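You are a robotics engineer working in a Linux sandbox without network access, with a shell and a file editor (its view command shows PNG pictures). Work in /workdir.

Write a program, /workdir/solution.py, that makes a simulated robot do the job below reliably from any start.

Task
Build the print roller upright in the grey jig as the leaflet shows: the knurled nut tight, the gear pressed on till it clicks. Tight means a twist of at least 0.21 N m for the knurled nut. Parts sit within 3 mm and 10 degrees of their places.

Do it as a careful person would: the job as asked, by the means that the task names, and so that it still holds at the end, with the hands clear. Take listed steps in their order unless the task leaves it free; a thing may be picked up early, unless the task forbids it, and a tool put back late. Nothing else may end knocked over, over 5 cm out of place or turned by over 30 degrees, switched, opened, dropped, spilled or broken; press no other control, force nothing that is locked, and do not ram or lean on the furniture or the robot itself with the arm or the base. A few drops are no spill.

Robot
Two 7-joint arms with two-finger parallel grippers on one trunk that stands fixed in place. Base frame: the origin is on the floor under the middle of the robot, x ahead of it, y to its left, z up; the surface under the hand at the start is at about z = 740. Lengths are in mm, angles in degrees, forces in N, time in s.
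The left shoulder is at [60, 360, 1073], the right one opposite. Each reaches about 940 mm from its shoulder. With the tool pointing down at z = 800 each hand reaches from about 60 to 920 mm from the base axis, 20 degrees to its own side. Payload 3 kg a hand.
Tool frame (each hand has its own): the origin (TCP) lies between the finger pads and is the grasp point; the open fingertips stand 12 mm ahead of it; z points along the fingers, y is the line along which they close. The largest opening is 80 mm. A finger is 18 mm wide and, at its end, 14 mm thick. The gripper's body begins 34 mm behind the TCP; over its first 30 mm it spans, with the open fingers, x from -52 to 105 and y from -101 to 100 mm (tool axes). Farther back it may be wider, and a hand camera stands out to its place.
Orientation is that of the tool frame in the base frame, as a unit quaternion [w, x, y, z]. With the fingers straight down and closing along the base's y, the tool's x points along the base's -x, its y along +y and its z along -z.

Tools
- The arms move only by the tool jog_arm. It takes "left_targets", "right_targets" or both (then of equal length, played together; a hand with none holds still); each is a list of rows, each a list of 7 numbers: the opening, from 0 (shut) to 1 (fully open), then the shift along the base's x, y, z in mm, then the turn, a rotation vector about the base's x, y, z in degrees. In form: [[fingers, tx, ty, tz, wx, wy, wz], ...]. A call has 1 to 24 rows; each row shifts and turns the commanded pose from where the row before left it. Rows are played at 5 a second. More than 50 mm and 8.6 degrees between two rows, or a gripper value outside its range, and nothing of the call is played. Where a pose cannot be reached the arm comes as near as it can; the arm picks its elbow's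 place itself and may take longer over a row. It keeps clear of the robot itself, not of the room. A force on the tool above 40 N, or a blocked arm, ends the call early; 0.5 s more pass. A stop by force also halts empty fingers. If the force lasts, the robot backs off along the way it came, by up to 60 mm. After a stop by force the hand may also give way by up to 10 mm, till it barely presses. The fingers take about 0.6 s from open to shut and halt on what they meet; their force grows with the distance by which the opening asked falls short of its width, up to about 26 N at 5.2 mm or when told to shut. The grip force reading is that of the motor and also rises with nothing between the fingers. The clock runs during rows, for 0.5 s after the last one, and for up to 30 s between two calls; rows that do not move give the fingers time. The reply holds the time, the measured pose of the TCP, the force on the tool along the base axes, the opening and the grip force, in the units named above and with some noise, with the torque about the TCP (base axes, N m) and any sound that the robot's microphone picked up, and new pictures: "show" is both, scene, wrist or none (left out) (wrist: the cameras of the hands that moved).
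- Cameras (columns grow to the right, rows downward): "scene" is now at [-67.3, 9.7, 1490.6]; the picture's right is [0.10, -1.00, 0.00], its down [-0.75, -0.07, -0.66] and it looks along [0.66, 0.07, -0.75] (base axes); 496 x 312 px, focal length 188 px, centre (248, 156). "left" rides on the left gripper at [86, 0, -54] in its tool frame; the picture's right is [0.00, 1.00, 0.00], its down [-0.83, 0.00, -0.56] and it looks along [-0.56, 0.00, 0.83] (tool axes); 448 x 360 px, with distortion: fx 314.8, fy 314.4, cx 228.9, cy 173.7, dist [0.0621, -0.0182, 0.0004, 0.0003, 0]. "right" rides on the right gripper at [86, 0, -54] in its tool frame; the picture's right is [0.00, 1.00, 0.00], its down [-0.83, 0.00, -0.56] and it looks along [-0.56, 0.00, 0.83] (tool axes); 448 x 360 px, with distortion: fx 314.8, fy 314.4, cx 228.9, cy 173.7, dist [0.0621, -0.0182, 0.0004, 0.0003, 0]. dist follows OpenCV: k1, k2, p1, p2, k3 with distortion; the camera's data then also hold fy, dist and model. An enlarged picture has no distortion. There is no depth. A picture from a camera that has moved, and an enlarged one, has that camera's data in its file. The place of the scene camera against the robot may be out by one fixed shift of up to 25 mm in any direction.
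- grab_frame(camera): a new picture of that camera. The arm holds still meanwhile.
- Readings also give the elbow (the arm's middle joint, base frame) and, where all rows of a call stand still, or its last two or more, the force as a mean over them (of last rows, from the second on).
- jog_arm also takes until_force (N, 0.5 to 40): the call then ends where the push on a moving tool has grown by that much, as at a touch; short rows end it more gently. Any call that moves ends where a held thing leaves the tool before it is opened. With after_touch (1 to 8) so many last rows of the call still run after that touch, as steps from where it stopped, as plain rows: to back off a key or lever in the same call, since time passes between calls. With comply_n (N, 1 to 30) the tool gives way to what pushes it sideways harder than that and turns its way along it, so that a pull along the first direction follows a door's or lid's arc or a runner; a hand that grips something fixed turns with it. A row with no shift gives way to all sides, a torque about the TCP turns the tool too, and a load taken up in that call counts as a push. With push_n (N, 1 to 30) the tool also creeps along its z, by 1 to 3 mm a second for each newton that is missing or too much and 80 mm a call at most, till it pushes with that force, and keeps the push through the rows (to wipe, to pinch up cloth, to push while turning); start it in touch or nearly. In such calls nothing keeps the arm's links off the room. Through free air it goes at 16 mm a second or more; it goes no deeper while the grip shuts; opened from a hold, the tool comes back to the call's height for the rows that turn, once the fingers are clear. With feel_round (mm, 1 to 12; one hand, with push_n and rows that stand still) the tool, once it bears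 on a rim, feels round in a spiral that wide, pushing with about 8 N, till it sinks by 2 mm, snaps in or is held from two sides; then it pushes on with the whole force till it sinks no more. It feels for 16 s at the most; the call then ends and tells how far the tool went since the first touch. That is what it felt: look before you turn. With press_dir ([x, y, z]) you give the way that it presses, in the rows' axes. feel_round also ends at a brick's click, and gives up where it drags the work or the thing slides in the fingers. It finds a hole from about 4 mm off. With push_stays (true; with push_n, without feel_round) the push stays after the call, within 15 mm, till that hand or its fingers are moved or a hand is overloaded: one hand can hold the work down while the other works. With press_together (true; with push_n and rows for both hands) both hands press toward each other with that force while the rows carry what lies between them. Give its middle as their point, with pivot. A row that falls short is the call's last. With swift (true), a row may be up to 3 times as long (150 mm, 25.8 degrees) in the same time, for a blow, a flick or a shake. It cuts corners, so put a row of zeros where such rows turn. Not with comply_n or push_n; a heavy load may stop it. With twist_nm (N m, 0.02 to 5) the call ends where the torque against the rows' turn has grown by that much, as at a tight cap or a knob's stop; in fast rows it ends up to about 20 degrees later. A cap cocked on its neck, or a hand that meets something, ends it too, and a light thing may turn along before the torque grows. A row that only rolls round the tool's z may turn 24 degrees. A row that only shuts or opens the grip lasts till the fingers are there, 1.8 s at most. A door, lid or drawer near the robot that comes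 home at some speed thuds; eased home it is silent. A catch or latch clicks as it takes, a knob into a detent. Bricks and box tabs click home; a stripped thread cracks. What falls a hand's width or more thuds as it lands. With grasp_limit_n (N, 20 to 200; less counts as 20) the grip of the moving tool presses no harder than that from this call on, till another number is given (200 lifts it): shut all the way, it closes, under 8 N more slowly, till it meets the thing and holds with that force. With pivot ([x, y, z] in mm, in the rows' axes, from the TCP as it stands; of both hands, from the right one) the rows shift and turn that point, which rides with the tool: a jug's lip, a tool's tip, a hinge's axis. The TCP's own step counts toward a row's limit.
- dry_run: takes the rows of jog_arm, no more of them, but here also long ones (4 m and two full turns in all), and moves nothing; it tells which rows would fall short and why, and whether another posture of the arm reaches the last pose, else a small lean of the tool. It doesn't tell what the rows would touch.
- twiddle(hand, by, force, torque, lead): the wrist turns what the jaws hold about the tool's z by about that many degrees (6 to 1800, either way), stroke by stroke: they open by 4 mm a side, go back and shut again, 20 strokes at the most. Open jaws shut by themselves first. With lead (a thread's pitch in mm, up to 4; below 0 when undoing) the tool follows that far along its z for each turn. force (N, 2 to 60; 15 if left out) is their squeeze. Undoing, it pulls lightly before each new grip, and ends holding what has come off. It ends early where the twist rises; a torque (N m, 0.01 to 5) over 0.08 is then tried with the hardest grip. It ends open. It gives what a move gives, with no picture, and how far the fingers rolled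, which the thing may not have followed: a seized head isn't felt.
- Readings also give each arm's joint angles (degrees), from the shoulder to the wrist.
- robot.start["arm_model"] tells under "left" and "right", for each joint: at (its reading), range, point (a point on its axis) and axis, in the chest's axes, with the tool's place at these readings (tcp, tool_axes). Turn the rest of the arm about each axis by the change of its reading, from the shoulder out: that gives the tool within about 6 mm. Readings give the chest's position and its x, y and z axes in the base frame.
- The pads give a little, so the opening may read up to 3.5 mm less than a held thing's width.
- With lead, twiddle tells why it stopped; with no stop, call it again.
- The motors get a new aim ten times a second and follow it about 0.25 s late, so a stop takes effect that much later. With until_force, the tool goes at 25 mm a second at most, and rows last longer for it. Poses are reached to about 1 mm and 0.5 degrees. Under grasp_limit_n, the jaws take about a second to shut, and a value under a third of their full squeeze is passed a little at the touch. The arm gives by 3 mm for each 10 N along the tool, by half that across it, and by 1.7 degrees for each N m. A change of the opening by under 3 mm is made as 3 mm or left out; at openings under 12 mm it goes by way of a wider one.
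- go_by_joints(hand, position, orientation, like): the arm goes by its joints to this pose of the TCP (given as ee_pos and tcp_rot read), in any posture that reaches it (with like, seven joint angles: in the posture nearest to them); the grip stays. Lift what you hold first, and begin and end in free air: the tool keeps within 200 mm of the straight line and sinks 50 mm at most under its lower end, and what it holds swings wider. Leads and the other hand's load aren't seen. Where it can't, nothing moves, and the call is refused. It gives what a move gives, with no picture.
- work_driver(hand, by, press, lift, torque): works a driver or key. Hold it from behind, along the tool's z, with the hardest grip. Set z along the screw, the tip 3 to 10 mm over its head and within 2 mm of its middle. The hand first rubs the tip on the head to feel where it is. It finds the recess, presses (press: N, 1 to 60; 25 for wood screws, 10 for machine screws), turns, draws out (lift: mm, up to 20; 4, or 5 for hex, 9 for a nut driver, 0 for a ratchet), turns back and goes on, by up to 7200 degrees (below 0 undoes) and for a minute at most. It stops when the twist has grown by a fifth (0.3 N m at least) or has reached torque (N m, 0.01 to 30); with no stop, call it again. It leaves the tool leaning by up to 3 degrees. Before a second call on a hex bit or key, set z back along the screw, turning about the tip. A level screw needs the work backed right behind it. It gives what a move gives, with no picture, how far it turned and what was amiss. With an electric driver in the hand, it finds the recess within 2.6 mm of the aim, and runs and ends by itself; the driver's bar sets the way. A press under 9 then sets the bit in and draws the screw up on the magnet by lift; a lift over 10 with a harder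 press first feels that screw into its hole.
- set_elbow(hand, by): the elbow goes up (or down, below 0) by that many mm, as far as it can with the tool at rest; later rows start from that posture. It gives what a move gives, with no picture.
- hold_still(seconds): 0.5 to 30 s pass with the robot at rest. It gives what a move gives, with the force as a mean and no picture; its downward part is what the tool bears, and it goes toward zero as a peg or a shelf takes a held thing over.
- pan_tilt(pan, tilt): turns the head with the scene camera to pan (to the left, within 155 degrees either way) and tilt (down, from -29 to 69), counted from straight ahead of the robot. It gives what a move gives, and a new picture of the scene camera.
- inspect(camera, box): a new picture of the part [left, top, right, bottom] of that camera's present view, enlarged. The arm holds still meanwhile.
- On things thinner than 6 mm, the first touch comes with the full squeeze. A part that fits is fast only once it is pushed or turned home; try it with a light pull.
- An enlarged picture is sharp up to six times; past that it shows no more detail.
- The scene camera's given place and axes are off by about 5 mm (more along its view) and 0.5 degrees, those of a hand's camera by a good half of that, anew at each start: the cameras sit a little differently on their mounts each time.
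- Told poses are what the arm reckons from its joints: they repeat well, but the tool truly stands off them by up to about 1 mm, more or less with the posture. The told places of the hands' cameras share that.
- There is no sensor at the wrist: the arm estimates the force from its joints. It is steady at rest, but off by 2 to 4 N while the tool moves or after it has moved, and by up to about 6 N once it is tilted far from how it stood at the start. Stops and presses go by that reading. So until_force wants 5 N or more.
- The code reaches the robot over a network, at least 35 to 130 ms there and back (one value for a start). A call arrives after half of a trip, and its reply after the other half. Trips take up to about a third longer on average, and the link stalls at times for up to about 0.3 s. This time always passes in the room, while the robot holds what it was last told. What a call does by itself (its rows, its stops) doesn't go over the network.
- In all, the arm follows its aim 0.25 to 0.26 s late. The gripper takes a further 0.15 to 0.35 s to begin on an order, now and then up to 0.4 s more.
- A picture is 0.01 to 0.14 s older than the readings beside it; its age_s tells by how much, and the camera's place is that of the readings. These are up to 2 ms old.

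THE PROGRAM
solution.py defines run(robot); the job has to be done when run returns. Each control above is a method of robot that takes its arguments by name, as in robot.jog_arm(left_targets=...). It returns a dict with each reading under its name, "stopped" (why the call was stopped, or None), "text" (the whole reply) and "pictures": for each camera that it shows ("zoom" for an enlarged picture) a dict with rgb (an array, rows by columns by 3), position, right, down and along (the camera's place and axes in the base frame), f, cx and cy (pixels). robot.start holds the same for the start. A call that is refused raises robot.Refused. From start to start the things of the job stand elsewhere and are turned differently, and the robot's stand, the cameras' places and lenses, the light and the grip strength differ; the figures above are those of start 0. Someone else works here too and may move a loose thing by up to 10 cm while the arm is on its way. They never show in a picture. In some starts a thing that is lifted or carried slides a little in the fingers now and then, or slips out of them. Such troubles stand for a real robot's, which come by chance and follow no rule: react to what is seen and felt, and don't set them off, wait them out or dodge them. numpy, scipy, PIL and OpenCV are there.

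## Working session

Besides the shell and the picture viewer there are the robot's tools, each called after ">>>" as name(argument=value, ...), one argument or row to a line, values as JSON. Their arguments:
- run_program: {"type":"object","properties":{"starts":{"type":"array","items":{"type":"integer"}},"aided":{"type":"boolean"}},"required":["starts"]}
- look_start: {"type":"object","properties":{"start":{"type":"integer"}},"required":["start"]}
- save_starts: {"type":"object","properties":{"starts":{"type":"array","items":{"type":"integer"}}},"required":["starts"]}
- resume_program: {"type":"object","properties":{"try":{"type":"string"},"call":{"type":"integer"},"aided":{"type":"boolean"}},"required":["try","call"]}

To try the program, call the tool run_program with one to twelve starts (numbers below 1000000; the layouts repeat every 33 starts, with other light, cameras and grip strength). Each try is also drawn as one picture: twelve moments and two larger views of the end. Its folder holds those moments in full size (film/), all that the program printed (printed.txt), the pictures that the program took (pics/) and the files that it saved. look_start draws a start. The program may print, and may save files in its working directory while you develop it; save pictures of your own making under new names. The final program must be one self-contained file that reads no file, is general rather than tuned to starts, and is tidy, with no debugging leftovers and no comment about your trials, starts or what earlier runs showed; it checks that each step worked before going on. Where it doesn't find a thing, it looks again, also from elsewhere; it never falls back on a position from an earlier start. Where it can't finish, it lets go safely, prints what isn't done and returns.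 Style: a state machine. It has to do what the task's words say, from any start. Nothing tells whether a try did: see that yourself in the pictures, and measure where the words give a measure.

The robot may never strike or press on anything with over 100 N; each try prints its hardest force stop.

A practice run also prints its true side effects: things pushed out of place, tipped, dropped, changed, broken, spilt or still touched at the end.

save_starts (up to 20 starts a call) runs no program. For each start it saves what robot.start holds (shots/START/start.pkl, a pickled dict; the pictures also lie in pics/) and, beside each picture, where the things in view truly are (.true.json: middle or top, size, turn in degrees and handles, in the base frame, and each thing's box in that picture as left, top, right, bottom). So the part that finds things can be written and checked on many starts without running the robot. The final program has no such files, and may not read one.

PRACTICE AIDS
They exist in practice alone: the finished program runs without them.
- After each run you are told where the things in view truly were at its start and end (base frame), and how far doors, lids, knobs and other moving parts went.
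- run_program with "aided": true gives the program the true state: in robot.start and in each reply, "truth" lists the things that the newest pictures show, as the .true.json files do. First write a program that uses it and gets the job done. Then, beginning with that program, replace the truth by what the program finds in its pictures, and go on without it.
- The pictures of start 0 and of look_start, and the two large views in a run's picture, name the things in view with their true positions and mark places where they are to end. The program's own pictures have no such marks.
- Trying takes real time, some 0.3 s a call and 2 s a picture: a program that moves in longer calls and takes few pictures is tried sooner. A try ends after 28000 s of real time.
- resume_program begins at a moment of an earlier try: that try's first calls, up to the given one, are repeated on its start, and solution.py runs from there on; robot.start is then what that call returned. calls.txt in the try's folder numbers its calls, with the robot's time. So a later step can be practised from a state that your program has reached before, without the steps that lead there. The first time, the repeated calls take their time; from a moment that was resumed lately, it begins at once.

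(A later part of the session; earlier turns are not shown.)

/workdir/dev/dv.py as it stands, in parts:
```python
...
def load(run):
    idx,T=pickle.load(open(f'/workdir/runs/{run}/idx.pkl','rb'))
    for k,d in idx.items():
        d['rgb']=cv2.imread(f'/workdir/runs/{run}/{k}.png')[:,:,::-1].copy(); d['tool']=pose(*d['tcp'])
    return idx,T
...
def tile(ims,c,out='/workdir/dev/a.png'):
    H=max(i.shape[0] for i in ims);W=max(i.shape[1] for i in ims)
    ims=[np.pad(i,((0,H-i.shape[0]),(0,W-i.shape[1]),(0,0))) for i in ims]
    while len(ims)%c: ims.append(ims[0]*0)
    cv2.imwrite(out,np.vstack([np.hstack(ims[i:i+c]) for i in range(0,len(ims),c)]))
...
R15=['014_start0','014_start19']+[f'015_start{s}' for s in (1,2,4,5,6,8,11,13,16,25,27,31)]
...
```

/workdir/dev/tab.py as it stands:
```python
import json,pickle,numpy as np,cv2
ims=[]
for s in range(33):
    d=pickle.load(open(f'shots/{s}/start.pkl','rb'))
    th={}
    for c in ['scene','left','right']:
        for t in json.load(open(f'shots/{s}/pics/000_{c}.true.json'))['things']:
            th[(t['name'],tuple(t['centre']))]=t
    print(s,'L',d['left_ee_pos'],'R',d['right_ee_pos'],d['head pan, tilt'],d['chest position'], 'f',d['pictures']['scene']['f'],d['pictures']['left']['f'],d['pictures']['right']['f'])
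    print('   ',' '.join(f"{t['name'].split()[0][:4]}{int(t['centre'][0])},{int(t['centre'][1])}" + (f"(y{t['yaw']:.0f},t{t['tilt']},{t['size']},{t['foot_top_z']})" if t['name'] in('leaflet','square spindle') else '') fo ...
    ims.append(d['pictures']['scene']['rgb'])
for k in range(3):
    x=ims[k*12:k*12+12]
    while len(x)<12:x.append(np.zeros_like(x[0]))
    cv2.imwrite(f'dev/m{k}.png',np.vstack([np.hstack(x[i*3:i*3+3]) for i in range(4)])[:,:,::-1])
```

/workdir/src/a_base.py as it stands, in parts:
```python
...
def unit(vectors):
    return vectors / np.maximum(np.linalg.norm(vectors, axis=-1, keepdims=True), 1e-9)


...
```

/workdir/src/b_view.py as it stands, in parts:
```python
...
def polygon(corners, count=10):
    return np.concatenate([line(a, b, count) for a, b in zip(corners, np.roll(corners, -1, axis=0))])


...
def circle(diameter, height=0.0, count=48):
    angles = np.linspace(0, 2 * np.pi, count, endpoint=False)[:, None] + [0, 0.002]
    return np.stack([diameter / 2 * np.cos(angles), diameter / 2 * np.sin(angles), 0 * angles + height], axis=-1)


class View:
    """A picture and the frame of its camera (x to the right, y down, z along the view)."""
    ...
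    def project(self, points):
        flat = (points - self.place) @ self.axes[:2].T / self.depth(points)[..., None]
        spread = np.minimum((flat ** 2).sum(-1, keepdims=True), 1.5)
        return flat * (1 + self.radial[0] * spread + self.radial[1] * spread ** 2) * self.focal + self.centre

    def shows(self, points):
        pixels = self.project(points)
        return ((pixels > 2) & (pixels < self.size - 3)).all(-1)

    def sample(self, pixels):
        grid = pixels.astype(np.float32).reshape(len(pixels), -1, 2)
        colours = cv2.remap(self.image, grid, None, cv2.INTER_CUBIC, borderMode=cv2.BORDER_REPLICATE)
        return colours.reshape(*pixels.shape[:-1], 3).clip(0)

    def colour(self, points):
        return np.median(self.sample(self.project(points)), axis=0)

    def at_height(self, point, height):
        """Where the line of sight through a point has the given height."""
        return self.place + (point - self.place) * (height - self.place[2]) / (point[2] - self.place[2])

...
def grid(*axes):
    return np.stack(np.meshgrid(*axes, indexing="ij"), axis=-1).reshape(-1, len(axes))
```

```bash
cd /workdir && python dev/tab.py | cut -c1-420; python -c "
import pickle,pprint
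d=pickle.load(open('shots/0/start.pkl','rb'));print(d['arm_model']);print(d.keys())"; cat shots/0/pics/000_scene.true.json | head -c 3000
```

```text
0 L [470.5, 309.0, 1054.2] R [521.9, -117.1, 1036.3] [5.7, 48.6] [-0.0, -0.2, 1073.0] f 188.1 314.8 314.8
    bear558,208 bear618,109 blac532,51 blue400,153 blue878,150 knur474,44 leaf727,413(y1,t0,[420.0, 193.0, 265.0],[740.0, 1005.0]) red591,-108 red658,202 squa763,270(y0,t90,[28.0, 28.0, 180.0],[755.0, 783.0]) whit443,328 whit698,13 whit871,250
1 L [533.0, 396.4, 1017.0] R [477.8, -83.2, 997.6] [17.1, 50.6] [0.0, -0.1, 1073.0] f 233.6 314.8 314.8
    bear403,371 bear635,-14 blac286,221 blue425,114 blue520,238 knur501,69 leaf732,467(y4,t0,[420.0, 193.0, 265.0],[740.0, 1005.0]) red439,282 red875,23 squa713,320(y0,t90,[28.0, 28.0, 180.0],[755.0, 783.0]) whit317,152 whit615,193 whit802,140
2 L [483.4, 321.3, 1046.2] R [625.6, -114.7, 1029.9] [2.4, 51.8] [0.2, 0.0, 1072.9] f 192.6 314.8 314.8
    bear488,233 bear504,57 blac363,232 blue625,-78 blue805,66 knur290,156 leaf601,421(y-1,t0,[420.0, 193.0, 265.0],[740.0, 1005.0]) red441,-48 red822,-105 squa713,270(y0,t90,[28.0, 28.0, 180.0],[755.0, 783.0]) whit359,-51 whit571,63 whit884,281
3 L [513.4, 375.2, 991.0] R [510.6, -120.2, 988.5] [4.7, 50.6] [-0.0, 0.1, 1073.0] f 245.3 314.8 314.8
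    bear439,68 bear635,121 blac402,184 blue349,-120 blue812,204 knur554,32 leaf769,421(y-1,t0,[420.0, 193.0, 265.0],[740.0, 1005.0]) red437,-15 red797,62 squa713,270(y0,t90,[28.0, 28.0, 180.0],[755.0, 783.0]) whit507,116 whit554,273 whit632,206
4 L [385.3, 341.9, 1029.4] R [481.7, -57.1, 991.9] [4.0, 52.4] [-0.0, 0.0, 1072.9] f 189.0 314.8 314.8
    bear489,127 bear503,23 blac484,243 blue607,243 blue649,-2 knur610,125 leaf664,457(y1,t0,[420.0, 193.0, 265.0],[740.0, 1005.0]) red384,183 red733,55 squa713,320(y0,t90,[28.0, 28.0, 180.0],[755.0, 783.0]) whit314,168 whit355,256 whit833,230
5 L [497.1, 298.5, 1022.4] R [511.7, -73.6, 1000.7] [10.6, 47.0] [-0.0, 0.2, 1073.0] f 250.9 314.8 314.8
    bear677,-51 bear726,48 blac477,-93 blue642,103 blue882,50 knur402,210 leaf759,409(y-2,t0,[420.0, 193.0, 265.0],[740.0, 1005.0]) red766,-38 red885,171 squa763,270(y0,t90,[28.0, 28.0, 180.0],[755.0, 783.0]) whit495,206 whit632,269 whit811,36
6 L [501.4, 444.2, 1049.0] R [484.3, 26.2, 996.3] [16.8, 50.0] [0.1, 0.0, 1072.9] f 197.1 314.8 314.8
    bear326,-29 bear389,173 blac625,257 blue418,57 blue825,109 knur748,6 leaf759,475(y-2,t0,[420.0, 193.0, 265.0],[740.0, 1005.0]) red519,116 red943,306 squa713,320(y0,t90,[28.0, 28.0, 180.0],[755.0, 783.0]) whit478,409 whit666,36 whit834,188
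7 L [452.4, 343.1, 1043.3] R [519.9, -142.3, 1035.5] [12.2, 49.4] [-0.1, 0.1, 1072.9] f 212.0 314.8 314.8
    bear610,65 bear745,207 blac389,319 blue506,214 blue595,148 knur593,222 leaf697,419(y-2,t0,[420.0, 193.0, 265.0],[740.0, 1005.0]) red365,26 red831,197 squa713,270(y0,t90,[28.0, 28.0, 180.0],[755.0, 783.0]) whit450,58 whit626,-75 whit784,1
8 L [483.6, 287.8, 1061.4] R [618.2, -148.0, 1062.8] [6.6, 49.6] [0.1, -0.0, 1073.0] f 223.2 314.8 314.8
    bear462,-80 bear735,-65 blac499,137 blue354,105 blue595,-47 knur669,270 leaf817,425(y2,t0,[420.0, 193.0, 265.0],[740.0, 1005.0]) red375,-106 red625,80 squa763,270(y0,t90,[28.0, 28.0, 180.0],[755.0, 783.0]) whit510,308 whit615,249 whit885,71
9 L [399.9, 374.8, 1026.1] R [557.0, 2.7, 1086.8] [13.5, 52.0] [-0.0, 0.1, 1073.0] f 222.9 314.8 314.8
    bear418,159 bear528,-8 blac434,273 blue628,33 blue721,71 knur467,403 leaf776,463(y1,t0,[420.0, 193.0, 265.0],[740.0, 1005.0]) red289,154 red565,168 squa713,320(y0,t90,[28.0, 28.0, 180.0],[755.0, 783.0]) whit538,246 whit817,290 whit818,153
10 L [454.8, 355.2, 1015.4] R [533.0, -68.2, 995.6] [17.8, 52.5] [0.2, 0.0, 1073.0] f 200.7 314.8 314.8
    bear451,214 bear545,288 blac398,311 blue307,172 blue604,42 knur527,196 leaf750,473(y-1,t0,[420.0, 193.0, 265.0],[740.0, 1005.0]) red376,-52 red789,1 squa713,320(y0,t90,[28.0, 28.0, 180.0],[755.0, 783.0]) whit623,154 whit623,233 whit799,119
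11 L [543.6, 434.8, 1017.5] R [626.9, -125.1, 1067.7] [12.4, 48.7] [0.1, 0.1, 1073.2] f 251.8 314.8 314.8
    bear407,160 bear660,296 blac342,394 blue617,57 blue651,219 knur471,320 leaf830,527(y1,t0,[420.0, 193.0, 265.0],[740.0, 1005.0]) red482,437 red792,94 squa763,370(y0,t90,[28.0, 28.0, 180.0],[755.0, 783.0]) whit484,-52 whit717,65 whit886,272
12 L [416.8, 357.2, 1066.6] R [549.0, -136.1, 1027.3] [16.5, 52.1] [0.1, 0.1, 1073.0] f 249.4 314.8 314.8
    bear404,192 bear649,128 blac391,76 blue424,-49 blue822,28 knur716,10 red584,272 red861,194 squa763,270(y0,t90,[28.0, 28.0, 180.0],[755.0, 783.0]) whit463,53 whit562,177 whit815,-54
13 L [412.1, 386.4, 1013.1] R [482.7, -45.1, 1044.4] [16.8, 50.1] [0.0, -0.0, 1073.0] f 221.8 314.8 314.8
    bear390,183 bear441,42 blac569,235 blue492,142 blue606,152 knur424,316 leaf778,432(y0,t0,[420.0, 193.0, 265.0],[740.0, 1005.0]) red843,59 red852,-73 squa763,270(y0,t90,[28.0, 28.0, 180.0],[755.0, 783.0]) whit513,314 whit686,80 whit907,155
14 L [457.5, 358.2, 1027.2] R [480.0, -69.9, 1034.7] [17.6, 50.6] [-0.1, 0.0, 1072.8] f 255.9 314.8 314.8
    bear423,-19 bear437,210 blac434,335 blue563,8 blue648,84 knur845,276 leaf765,479(y0,t0,[420.0, 193.0, 265.0],[740.0, 1005.0]) red737,80 red785,-27 squa763,320(y0,t90,[28.0, 28.0, 180.0],[755.0, 783.0]) whit320,224 whit632,331 whit858,124
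15 L [389.7, 343.2, 1084.0] R [567.5, -119.5, 1034.6] [15.8, 49.2] [-0.2, -0.0, 1072.8] f 231.1 314.8 314.8
    bear504,63 bear562,-166 blac383,159 blue401,360 blue633,197 knur733,9 red524,186 red855,72 squa763,270(y0,t90,[28.0, 28.0, 180.0],[755.0, 783.0]) whit618,64 whit618,277 whit707,-93
16 L [409.6, 501.7, 1060.6] R [534.9, 30.0, 1017.5] [25.7, 52.9] [0.1, -0.0, 1072.8] f 249.7 314.8 314.8
    bear315,248 bear466,207 blac686,89 blue395,24 blue565,77 knur818,289 leaf680,520(y1,t0,[420.0, 193.0, 265.0],[740.0, 1005.0]) red553,296 red816,219 squa713,370(y0,t90,[28.0, 28.0, 180.0],[755.0, 783.0]) whit399,391 whit589,219 whit758,138
17 L [433.8, 426.7, 989.3] R [407.5, -51.3, 1075.8] [12.1, 51.3] [0.0, -0.0, 1073.0] f 202.2 314.8 314.8
    bear309,154 bear445,347 blac390,-86 blue626,58 blue812,49 knur557,39 leaf729,426(y-1,t0,[420.0, 193.0, 265.0],[740.0, 1005.0]) red537,-148 red590,154 squa713,270(y0,t90,[28.0, 28.0, 180.0],[755.0, 783.0]) whit391,137 whit495,240 whit705,-45
18 L [496.4, 429.0, 1008.8] R [483.3, -42.3, 1022.8] [8.1, 52.5] [-0.1, -0.0, 1073.1] f 202.6 314.8 314.8
    bear499,70 bear556,-68 blac290,-19 blue621,122 blue845,49 knur449,238 leaf667,472(y0,t0,[420.0, 193.0, 265.0],[740.0, 1005.0]) red397,127 red638,-14 squa713,320(y0,t90,[28.0, 28.0, 180.0],[755.0, 783.0]) whit570,275 whit629,217 whit814,182
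19 L [417.1, 383.0, 1075.6] R [483.1, 44.9, 1025.4] [19.4, 46.1] [-0.1, -0.2, 1072.8] f 257.8 314.8 314.8
    bear626,340 bear660,178 blac535,528 blue707,271 blue923,196 knur724,88 red437,211 red761,356 squa813,420(y0,t90,[28.0, 28.0, 180.0],[755.0, 783.0]) whit380,324 whit541,318 whit940,371
20 L [478.8, 469.0, 1053.0] R [483.1, 41.6, 999.1] [12.9, 51.0] [-0.0, 0.0, 1072.7] f 217.5 314.8 314.8
    bear417,267 bear506,103 blac311,130 blue322,240 blue773,35 knur432,179 leaf715,529(y0,t0,[420.0, 193.0, 265.0],[740.0, 1005.0]) red447,425 red637,18 squa713,370(y0,t90,[28.0, 28.0, 180.0],[755.0, 783.0]) whit391,120 whit585,392 whit607,168
21 L [496.8, 338.7, 989.0] R [483.7, -38.4, 999.6] [19.8, 51.4] [-0.1, -0.0, 1073.0] f 231.2 314.8 314.8
    bear485,295 bear588,299 blac325,180 blue429,170 blue735,16 knur535,194 leaf715,529(y0,t0,[420.0, 193.0, 265.0],[740.0, 1005.0]) red401,299 red811,106 squa713,370(y0,t90,[28.0, 28.0, 180.0],[755.0, 783.0]) whit590,-16 whit598,125 whit873,348
22 L [466.0, 425.5, 990.7] R [602.4, -120.6, 1015.5] [13.2, 50.7] [0.0, -0.0, 1073.0] f 197.5 314.8 314.8
    bear479,42 bear570,209 blac375,338 blue273,187 blue721,-21 knur585,22 leaf782,410(y2,t0,[420.0, 193.0, 265.0],[740.0, 1005.0]) red355,161 red835,134 squa713,270(y0,t90,[28.0, 28.0, 180.0],[755.0, 783.0]) whit353,47 whit478,291 whit801,51
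23 L [456.8, 365.7, 1080.4] R [586.1, -41.1, 1080.9] [13.1, 51.7] [-0.1, -0.1, 1072.9] f 205.7 314.8 314.8
    bear484,415 bear639,239 blac305,16 blue459,33 blue613,-32 knur404,227 leaf775,455(y2,t0,[420.0, 193.0, 265.0],[740.0, 1005.0]) red560,117 red719,29 squa713,320(y0,t90,[28.0, 28.0, 180.0],[755.0, 783.0]) whit327,197 whit529,236 whit827,262
24 L [426.5, 437.6, 1052.8] R [640.7, 4.3, 1056.9] [11.5, 50.4] [0.0, -0.1, 1073.0] f 246.5 314.8 314.8
    bear485,225 bear595,211 blac386,322 blue508,360 blue760,140 knur597,299 leaf793,557(y-2,t0,[420.0, 193.0, 265.0],[740.0, 1005.0]) red396,75 red669,137 squa763,420(y0,t90,[28.0, 28.0, 180.0],[755.0, 783.0]) whit330,216 whit671,348 whit843,195
25 L [551.6, 306.0, 1090.6] R [482.3, -53.8, 1023.9] [10.2, 51.0] [0.0, -0.1, 1073.0] f 200.9 314.8 314.8
    bear323,200 bear536,134 blac467,303 blue808,64 blue819,168 knur355,-20 leaf797,402(y-1,t0,[420.0, 193.0, 265.0],[740.0, 1005.0]) red598,19 red774,-27 squa713,270(y0,t90,[28.0, 28.0, 180.0],[755.0, 783.0]) whit559,258 whit614,140 whit692,211
26 L [580.5, 339.6, 1037.9] R [582.6, -163.6, 1049.3] [7.9, 48.5] [-0.2, -0.1, 1073.0] f 238.7 314.8 314.8
    bear619,62 bear694,211 blac398,17 blue485,-89 blue600,164 knur484,118 leaf765,429(y0,t0,[420.0, 193.0, 265.0],[740.0, 1005.0]) red502,206 red816,29 squa763,270(y0,t90,[28.0, 28.0, 180.0],[755.0, 783.0]) whit425,307 whit622,-50 whit935,276
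27 L [441.2, 315.6, 1006.0] R [681.0, -112.8, 1064.4] [21.2, 52.5] [-0.2, -0.1, 1073.1] f 224.0 314.8 314.8
    bear336,37 bear466,67 blac549,241 blue577,164 blue675,42 knur435,448 leaf715,479(y0,t0,[420.0, 193.0, 265.0],[740.0, 1005.0]) red316,403 red838,92 squa713,320(y0,t90,[28.0, 28.0, 180.0],[755.0, 783.0]) whit509,330 whit660,260 whit855,8
28 L [527.0, 440.0, 1061.0] R [481.9, -51.7, 1011.8] [18.3, 51.1] [0.2, -0.0, 1072.9] f 229.7 314.8 314.8
    bear423,113 bear597,225 blac532,366 blue553,-13 blue714,-17 knur796,-13 leaf812,460(y3,t0,[420.0, 193.0, 265.0],[740.0, 1005.0]) red559,137 red823,176 squa713,320(y0,t90,[28.0, 28.0, 180.0],[755.0, 783.0]) whit292,211 whit384,19 whit831,100
29 L [470.8, 333.6, 1054.3] R [482.2, -54.2, 1031.2] [16.8, 48.5] [-0.1, -0.0, 1073.1] f 242.7 314.8 314.8
    bear598,198 bear619,83 blac414,297 blue738,311 blue780,84 knur572,340 leaf753,523(y1,t0,[420.0, 193.0, 265.0],[740.0, 1005.0]) red376,144 red877,139 squa763,370(y0,t90,[28.0, 28.0, 180.0],[755.0, 783.0]) whit481,122 whit671,276 whit857,365
30 L [370.7, 418.7, 1079.3] R [485.7, 1.1, 1037.8] [2.0, 50.6] [0.0, 0.0, 1073.2] f 190.3 314.8 314.8
    bear385,226 bear743,8 blac395,-7 blue653,138 blue661,-84 knur880,238 red436,125 red637,245 squa763,320(y0,t90,[28.0, 28.0, 180.0],[755.0, 783.0]) whit564,162 whit636,23 whit871,121
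31 L [420.0, 308.6, 1053.3] R [481.4, -59.5, 1014.5] [2.1, 49.4] [0.2, -0.0, 1073.0] f 228.4 314.8 314.8
    bear394,284 bear620,243 blac628,78 blue502,-51 blue628,154 knur725,68 leaf756,405(y2,t0,[420.0, 193.0, 265.0],[740.0, 1005.0]) red590,-93 red859,-64 squa763,270(y0,t90,[28.0, 28.0, 180.0],[755.0, 783.0]) whit454,40 whit753,-102 whit844,195
32 L [378.3, 412.4, 1072.1] R [483.9, 39.5, 1038.8] [8.6, 50.1] [0.0, 0.1, 1072.9] f 221.1 314.8 314.8
    bear316,305 bear607,-97 blac553,316 blue620,172 blue818,10 knur828,314 leaf681,481(y0,t0,[420.0, 193.0, 265.0],[740.0, 1005.0]) red511,164 red825,180 squa713,320(y0,t90,[28.0, 28.0, 180.0],[755.0, 783.0]) whit392,270 whit446,-22 whit682,18
{'left': {'at': [3.31, -22.2, 3.58, 144.45, 1.6, 57.75, 5.77], 'range': [[-164.0, 164.0], [-99.0, 99.0], [-164.0, 164.0], [6.0, 174.0], [-164.0, 164.0], [-33.0, 179.0], [-209.0, 119.0]], 'point': [[60.0, 360.0, 0.0], [60.0, 360.0, 0.0], [-59.2, 366.9, 292.6], [16.6, 357.4, 323.7], [383.2, 318.0, 188.3], [383.2, 318.0, 188.3], [470.7, 309.1, 81.3]], 'axis': [[0.0, 0.0, -1.0], [0.0578, 0.9983, 0.0], [0.3772, -0.0218, -0.9259], [0.1154, 0.993, 0.0236], [-0.8412, 0.0851, 0.534], [0.1006, 0.9949, -0.0001], [0.0005, 0.0, 1.0]], 'slides': [False, False, False, False, False, False, False], 'tcp': [470.7, 309.1, -18.7], 'tool_axes': [[-1.0, 0.0001, 0.0005], [0.0001, 1.0, 0.0], [-0.0005, 0.0, -1.0]]}, 'right': {'at': [22.33, -2.21, 5.37, 126.55, 0.17, 55.6, 27.63], 'range': [[-164.0, 164.0], [-99.0, 99.0], [-164.0, 164.0], [6.0, 174.0], [-164.0, 164.0], [-33.0, 179.0], [-209.0, 119.0]], 'point': [[60.0, -360.0, 0.0], [60.0, -360.0, 0.0], [48.7, -364.6, 315.8], [121.7, -326.3, 318.9], [443.9, -157.8, 170.4], [443.9, -157.8, 170.4], [522.0, -117.1, 63.4]], 'axis': [[0.0, 0.0, 1.0], [-0.3799, 0.925, 0.0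], [-0.0356, -0.0146, 0.9993], [-0.4648, 0.8854, -0.0036], [0.7319, 0.382, -0.5643], [-0.4633, 0.8862, -0.0011], [0.0012, -0.0006, -1.0]], 'slides': [False, False, False, False, False, False, False], 'tcp': [522.1, -117.1, -36.6], 'tool_axes': [[-1.0, 0.0005, -0.0012], [0.0005, 1.0, -0.0006], [0.0012, -0.0006, -1.0]]}}
dict_keys(['stopped', 'text', 'time_s', 'left_ee_pos', 'left_tcp_rot', 'left_contact_force', 'left_wrist_torque', 'left_width', 'left_grasp_force', 'left_joint angles', 'left_elbow', 'right_ee_pos', 'right_tcp_rot', 'right_contact_force', 'right_wrist_torque', 'right_width', 'right_grasp_force', 'right_joint angles', 'right_elbow', 'chest position', 'chest axes', 'head pan, tilt', 'pictures', 'arm_model'])
{"time_s": 0.0, "things": [{"name": "square spindle", "centre": [763.0, 270.0, 769.0], "size": [28.0, 28.0, 180.0], "yaw": 0.0, "tilt": 90, "foot_top_z": [755.0, 783.0], "box": [212, 119, 220, 140]}, {"name": "bearer disc", "centre": [618.0, 109.0, 744.0], "size": [53.0, 53.0, 8.0], "yaw": -75.0, "tilt": 0, "foot_top_z": [740.0, 748.0], "box": [236, 148, 246, 156]}, {"name": "red print ring", "centre": [591.0, -108.0, 750.0], "size": [51.0, 51.0, 20.0], "yaw": -66.0, "tilt": 0, "foot_top_z": [740.0, 760.0], "box": [277, 153, 288, 163]}, {"name": "white spacer", "centre": [698.0, 13.0, 744.0], "size": [36.0, 36.0, 9.0], "yaw": -93.0, "tilt": 0, "foot_top_z": [740.0, 749.0]}, {"name": "blue print ring", "centre": [400.0, 153.0, 750.0], "size": [51.0, 51.0, 20.0], "yaw": 72.0, "tilt": 0, "foot_top_z": [740.0, 760.0], "box": [219, 179, 231, 191]}, {"name": "white spacer", "centre": [443.0, 328.0, 744.0], "size": [36.0, 36.0, 9.0], "yaw": -161.0, "tilt": 0, "foot_top_z": [740.0, 749.0], "box": [187, 171, 195, 178]}, {"name": "red print ring", "centre": [658.0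, 202.0, 750.0], "size": [51.0, 51.0, 20.0], "yaw": 61.0, "tilt": 0, "foot_top_z": [740.0, 760.0], "box": [220, 140, 230, 149]}, {"name": "white spacer", "centre": [871.0, 250.0, 744.0], "size": [36.0, 36.0, 9.0], "yaw": -33.0, "tilt": 0, "foot_top_z": [740.0, 749.0]}, {"name": "blue print ring", "centre": [878.0, 150.0, 750.0], "size": [51.0, 51.0, 20.0], "yaw": -6.0, "tilt": 0, "foot_top_z": [740.0, 760.0], "box": [236, 116, 244, 124]}, {"name": "bearer disc", "centre": [558.0, 208.0, 744.0], "size": [53.0, 53.0, 8.0], "yaw": 97.0, "tilt": 0, "foot_top_z": [740.0, 748.0], "box": [215, 154, 226, 163]}, {"name": "knurled nut", "centre": [474.0, 44.0, 746.0], "size": [32.0, 32.0, 12.0], "yaw": 86.0, "tilt": 0, "foot_top_z": [740.0, 752.0], "box": [247, 171, 254, 178]}, {"name": "black drive gear", "centre": [532.0, 51.0, 745.0], "size": [44.0, 44.0, 11.0], "yaw": -94.0, "tilt": 0, "foot_top_z": [740.0, 751.0], "box": [246, 161, 255, 169]}, {"name": "leaflet", "centre": [727.0, 413.0, 873.0], "size": [420.0, 193.0, 265.0], "yaw": 1.0, "tilt": 0, "foot_top_z": [740.0, 1005.0], "box": [150, 87, 216, 163]}]}
```

View /workdir/dev/b.png

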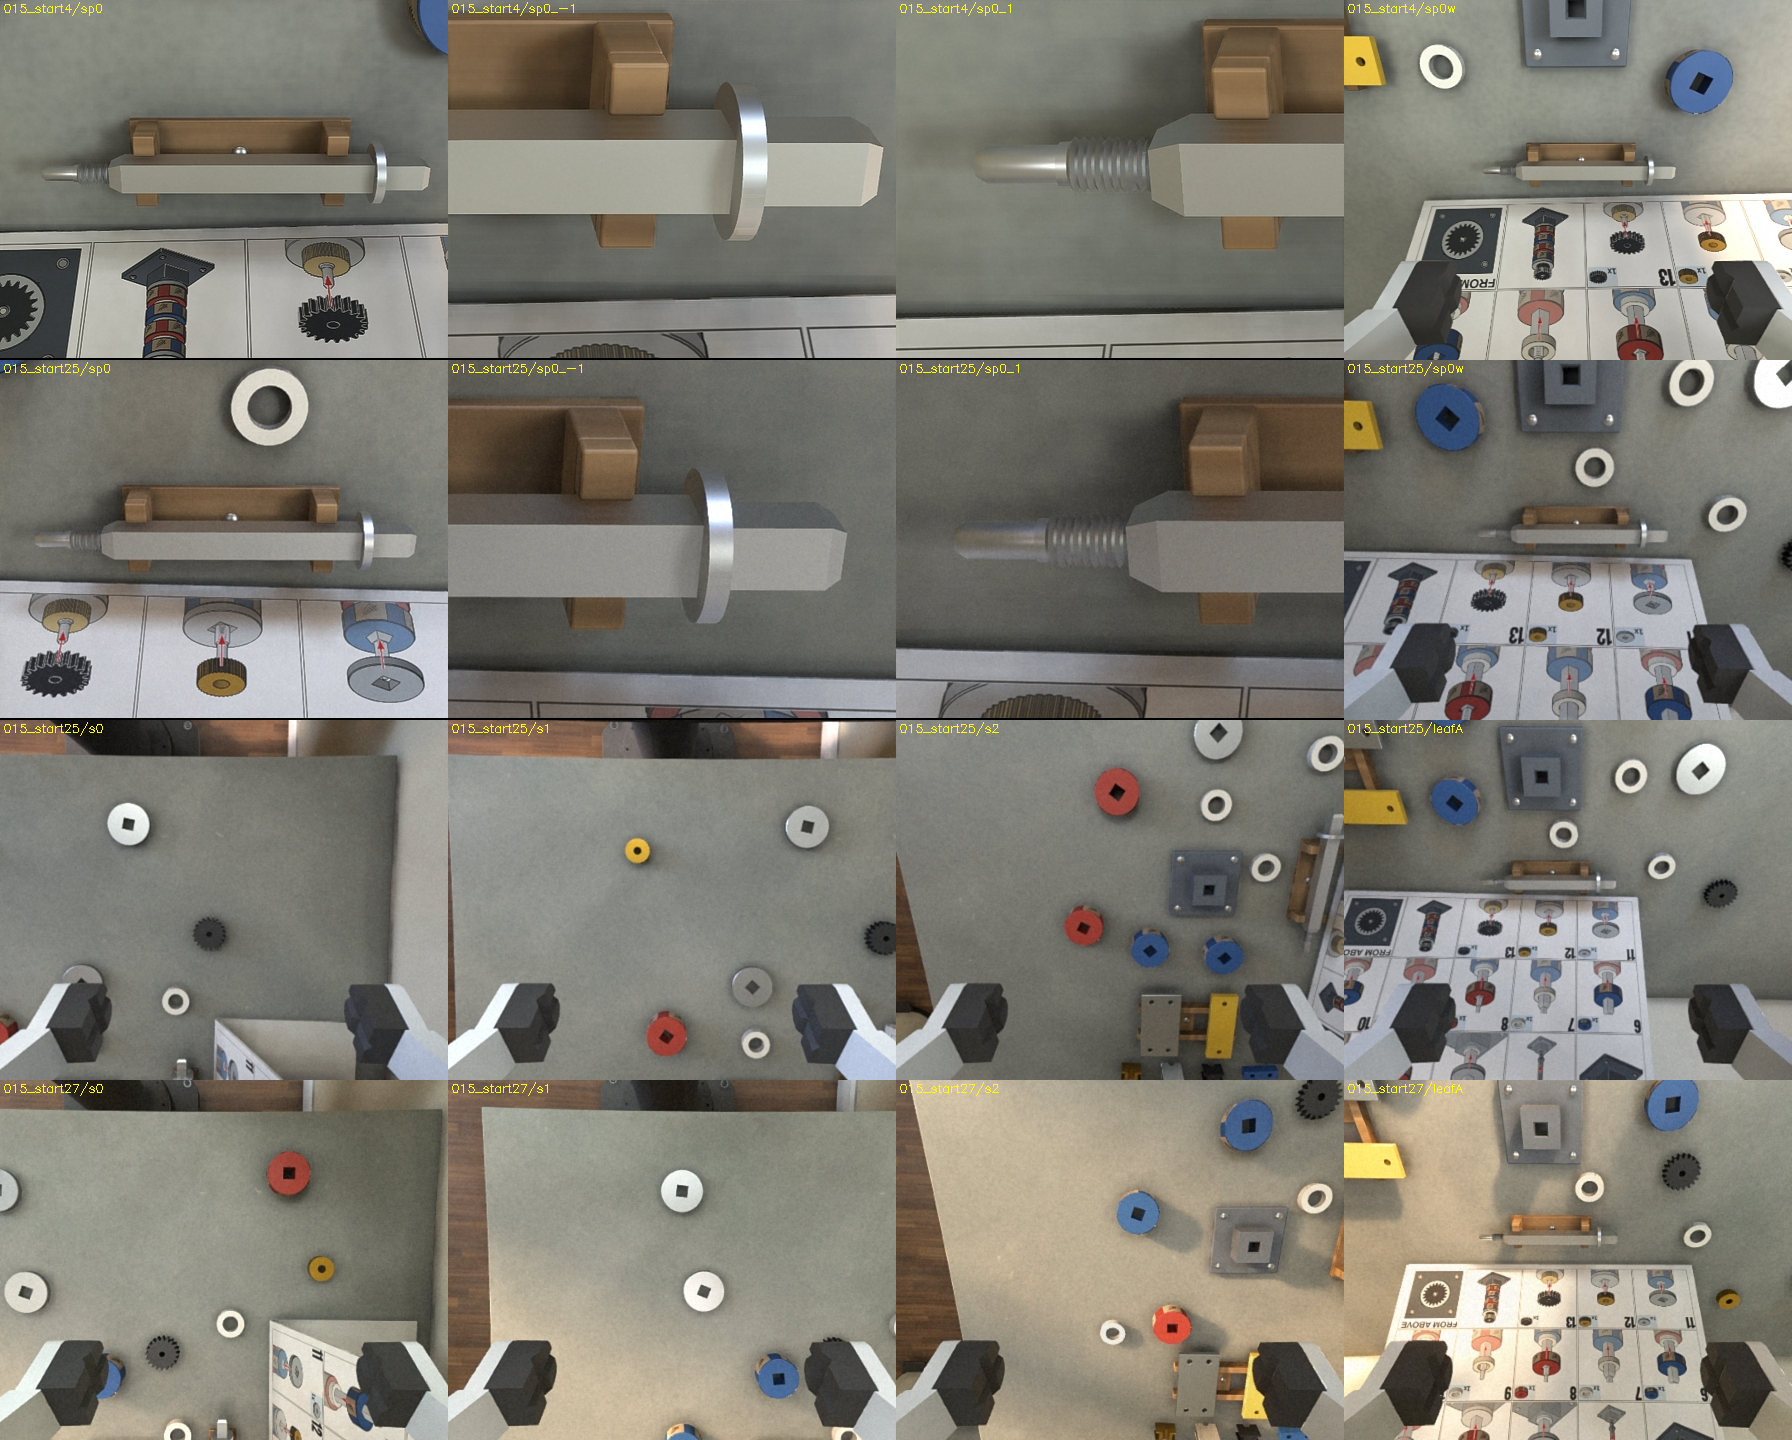

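```bash
cd /workdir && cat >> src/b_view.py <<'EOF'


class TopView:
    """The directions of the edges in a picture, laid out flat on the table at one cell per mm."""

    def __init__(self, view, reach=360):
        self.view = view
        self.corner = view.at_height(view.place + view.axes[2], TABLE) - [reach, reach, 0]
        cells = np.arange(2 * reach)
        points = (self.corner + grid(cells, cells, [0])).reshape(2 * reach, 2 * reach, 3)
        shade = np.log(view.sample(view.project(points)) + 25)
        slope = cv2.Sobel(shade, -1, 0, 1) + 1j * cv2.Sobel(shade, -1, 1, 0)
        edges = (slope ** 2).sum(-1) / ((abs(slope) ** 2).sum(-1) + 0.08) * view.shows(points)
        self.edges = np.float32(edges.real), np.float32(edges.imag)

    def matches(self, outline, least):
        """Scores (up to 1) and shifts along the table with which a level outline lies on edges."""
        eye, height = self.view.place, outline[0, 0, 2]
        cells = np.rint(outline[:, 0, :2] * (eye[2] - TABLE) / (eye[2] - height)).astype(int)
        half = abs(cells).max()
        stencil = np.zeros((2 * half + 1,) * 2, np.complex64)
        np.add.at(stencil, tuple(cells.T + half), -(unit(outline[:, 1] - outline[:, 0]) @ [1, 1j, 0]) ** 2)
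        score = sum(cv2.filter2D(edges, -1, part / len(cells), borderType=cv2.BORDER_CONSTANT)
                    for edges, part in zip(self.edges, (stencil.real, stencil.imag)))
        peaks = np.argwhere((score > least) & (score == cv2.dilate(score, np.ones((25, 25)))))
        return [(score[x, y], self.view.at_height(self.corner + [x, y, 0], height) * [1, 1, 0]) for x, y in peaks]
EOF
cat > dev/d1.py <<'EOF'
from dv import *
M=pickle.load(open('/workdir/dev/mounts.pkl','rb'))
K={'bearer':(52.6,8,16.5),'red':(50.5,20,16.5),'blue':(50.5,20,16.5),'white sp':(36,9,20.8),'knurled':(31.5,12,10.4),'black dr':(40,11,7.7)}
def teeth(h):
    c=[(r*np.cos((i+a)*np.pi/10),r*np.sin((i+a)*np.pi/10),h) for i in range(20) for r,a in((18,-.34),(22,-.16),(22,.16),(18,.34))]
    return polygon(c,1)
st={k:[] for k in K}; fp={k:[] for k in K}
for run in R15:
    idx,T=load(run)
    for s in ('s0','s1','s2','s3','leafA'):
        if s not in idx: continue
        d=idx[s]; v=View(d,d['tool']@M[run]); t0=time.time(); tv=TopView(v); t1=time.time()
        for k,(D,h,hole) in K.items():
            o=np.concatenate([circle(D,TABLE+h,64),circle(hole,TABLE+h,32)])
            ms=tv.matches(o,0.3)
            tr=[np.array(c) for (n,c) in T if n.startswith(k) and ('ring' in n or k not in('red','blue'))]
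            def col(p):
                c=v.colour(circle((D*.9+hole)/2,TABLE+h)[:,0]+p); b=v.colour(circle(D+40,TABLE)[:,0]+p); ho=v.colour(circle(3,TABLE+h)[:,0]+p)
                l=np.log((c+5)/(b+5)); return [l.mean(),l[0]-l[1],l[2]-l[1],np.log((ho.mean()+5)/(c.mean()+5))]
            for c in tr:
                u=v.project(circle(D,TABLE+h)[:,0]+c*[1,1,0])
                if not v.shows(circle(D,TABLE+h)[:,0]+c*[1,1,0]).all() or ((u[:,1]>255)&(abs(u[:,0]-228)>105)).any(): continue
                b=[(sc,np.linalg.norm((p-c)[:2])) for sc,p in ms if np.linalg.norm((p-c)[:2])<6]
                st[k].append([*(b[0] if b else (0,9)),*col(c*[1,1,0])])
            for sc,p in ms:
                if all(np.linalg.norm((p-c)[:2])>6 for c in tr):
                    near=min(T,key=lambda t:np.linalg.norm((p-t[1])[:2]))
                    fp[k].append((round(float(sc),2),near[0][:9],int(np.linalg.norm((p-near[1])[:2]))))
    t2=time.time()
print(t1-t0,t2-t1)
for k in K:
    a=np.array(st[k]); print(k,len(a),'\n min',a.min(0),'\n p10',np.percentile(a,10,axis=0),'\n med',np.median(a,0),'\n max',a.max(0))
    print('  fp',len(fp[k]),[f for f in sorted(fp[k])[::-1] if not(k in('bearer','red','blue') and f[1][:3] in('bea','red','blu') and f[2]<6)][:8])
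EOF
cd dev && python d1.py
```

```text
0.11366081237792969 0.2554810047149658
bearer 52 
 min [ 0.7   0.24 -0.12 -0.06  0.01 -1.38] 
 p10 [ 0.87  0.53  0.14 -0.03  0.01 -1.17] 
 med [ 0.9   1.41  0.33  0.01  0.04 -0.97] 
 max [ 0.93  3.65  0.61  0.03  0.09 -0.61]
  fp 623 [(0.86, 'red print', 9), (0.86, 'red print', 6), (0.86, 'blue prin', 8), (0.86, 'blue prin', 6), (0.85, 'red print', 6), (0.85, 'blue prin', 8), (0.85, 'blue prin', 7), (0.85, 'blue prin', 6)]
red 45 
 min [ 0.71  0.1  -0.4   0.72 -0.13 -2.17] 
 p10 [ 0.79  0.51 -0.37  0.75 -0.11 -1.65] 
 med [ 0.82  1.79 -0.31  0.82 -0.08 -1.21] 
 max [ 0.86  4.77 -0.19  0.91 -0.04 -0.79]
  fp 635 [(0.9, 'bearer di', 9), (0.89, 'bearer di', 7), (0.89, 'bearer di', 7), (0.88, 'bearer di', 14), (0.88, 'bearer di', 7), (0.88, 'bearer di', 7), (0.88, 'bearer di', 7), (0.87, 'bearer di', 9)]
blue 59 
 min [ 0.74  0.19 -0.35 -0.5   0.39 -2.42] 
 p10 [ 0.79  0.71 -0.31 -0.43  0.42 -1.77] 
 med [ 0.83  1.46 -0.26 -0.35  0.45 -1.13] 
 max [ 0.87  3.97 -0.2  -0.27  0.53 -0.75]
  fp 618 [(0.9, 'bearer di', 9), (0.89, 'bearer di', 7), (0.89, 'bearer di', 7), (0.88, 'bearer di', 14), (0.88, 'bearer di', 7), (0.88, 'bearer di', 7), (0.88, 'bearer di', 7), (0.87, 'bearer di', 9)]
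white sp 92 
 min [ 0.81  0.1   0.31 -0.07 -0.01 -1.32] 
 p10 [ 0.95  0.62  0.43 -0.   -0.   -1.11] 
 med [ 0.97  1.55  0.51  0.02  0.01 -0.98] 
 max [ 0.99  4.47  0.66  0.04  0.12 -0.76]
  fp 785 [(0.78, 'knurled n', 2), (0.76, 'knurled n', 4), (0.76, 'knurled n', 4), (0.76, 'knurled n', 1), (0.76, 'knurled n', 1), (0.75, 'knurled n', 4), (0.75, 'knurled n', 3), (0.75, 'knurled n', 2)]
knurled 29 
 min [ 0.67  0.08 -0.48  0.14 -1.08 -2.04] 
 p10 [ 0.87  0.5  -0.37  0.23 -1.05 -1.6 ] 
 med [ 0.94  1.35 -0.19  0.26 -0.97 -1.18] 
 max [ 0.97  5.66  0.15  0.3  -0.74 -0.18]
  fp 1128 [(0.79, 'square sp', 119), (0.74, 'white spa', 4), (0.7, 'white spa', 6), (0.7, 'white spa', 5), (0.7, 'white spa', 5), (0.7, 'white spa', 4), (0.7, 'leaflet', 87), (0.7, 'leaflet', 84)]
black dr 30 
 min [ 0.39  0.48 -0.85 -0.03  0.03 -1.64] 
 p10 [ 0.43  0.93 -0.81 -0.01  0.04 -1.24] 
 med [ 0.54  2.14 -0.72  0.01  0.05 -0.84] 
 max [ 0.81  4.09 -0.42  0.03  0.07 -0.16]
  fp 1175 [(0.81, 'square sp', 156), (0.77, 'white spa', 4), (0.77, 'white spa', 2), (0.77, 'white spa', 1), (0.77, 'leaflet', 180), (0.77, 'knurled n', 2), (0.77, 'knurled n', 2), (0.77, 'knurled n', 0)]
```

```bash
cd /workdir/dev && cat > d2.py <<'EOF'
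from dv import *
M=pickle.load(open('/workdir/dev/mounts.pkl','rb'))
ims=[]
for run,s in(('015_start6','s3'),('015_start25','s1'),('015_start2','s3')):
    idx,T=load(run); d=idx[s]; v=View(d,d['tool']@M[run]); tv=TopView(v)
    c=np.arange(720); P=(tv.corner+grid(c,c,[0])).reshape(720,720,3)
    im=(v.sample(v.project(P))*v.shows(P)[...,None])[::-1,::-1,::-1].astype(np.uint8).copy()
    for x in range(300,1200,100):
        for y in range(-200,600,100):
            u=(int(719-(y-tv.corner[1])),int(719-(x-tv.corner[0]))); cv2.circle(im,u,2,(0,255,255),-1); cv2.putText(im,f'{x},{y}',u,0,0.35,(0,255,255))
    e=(np.hypot(*tv.edges)[::-1,::-1]*255).astype(np.uint8)
    ims+= [im,np.dstack([e]*3)]
tile(ims[::2]+ims[1::2],3)
EOF
python d2.py
```

```text
(no output)
```

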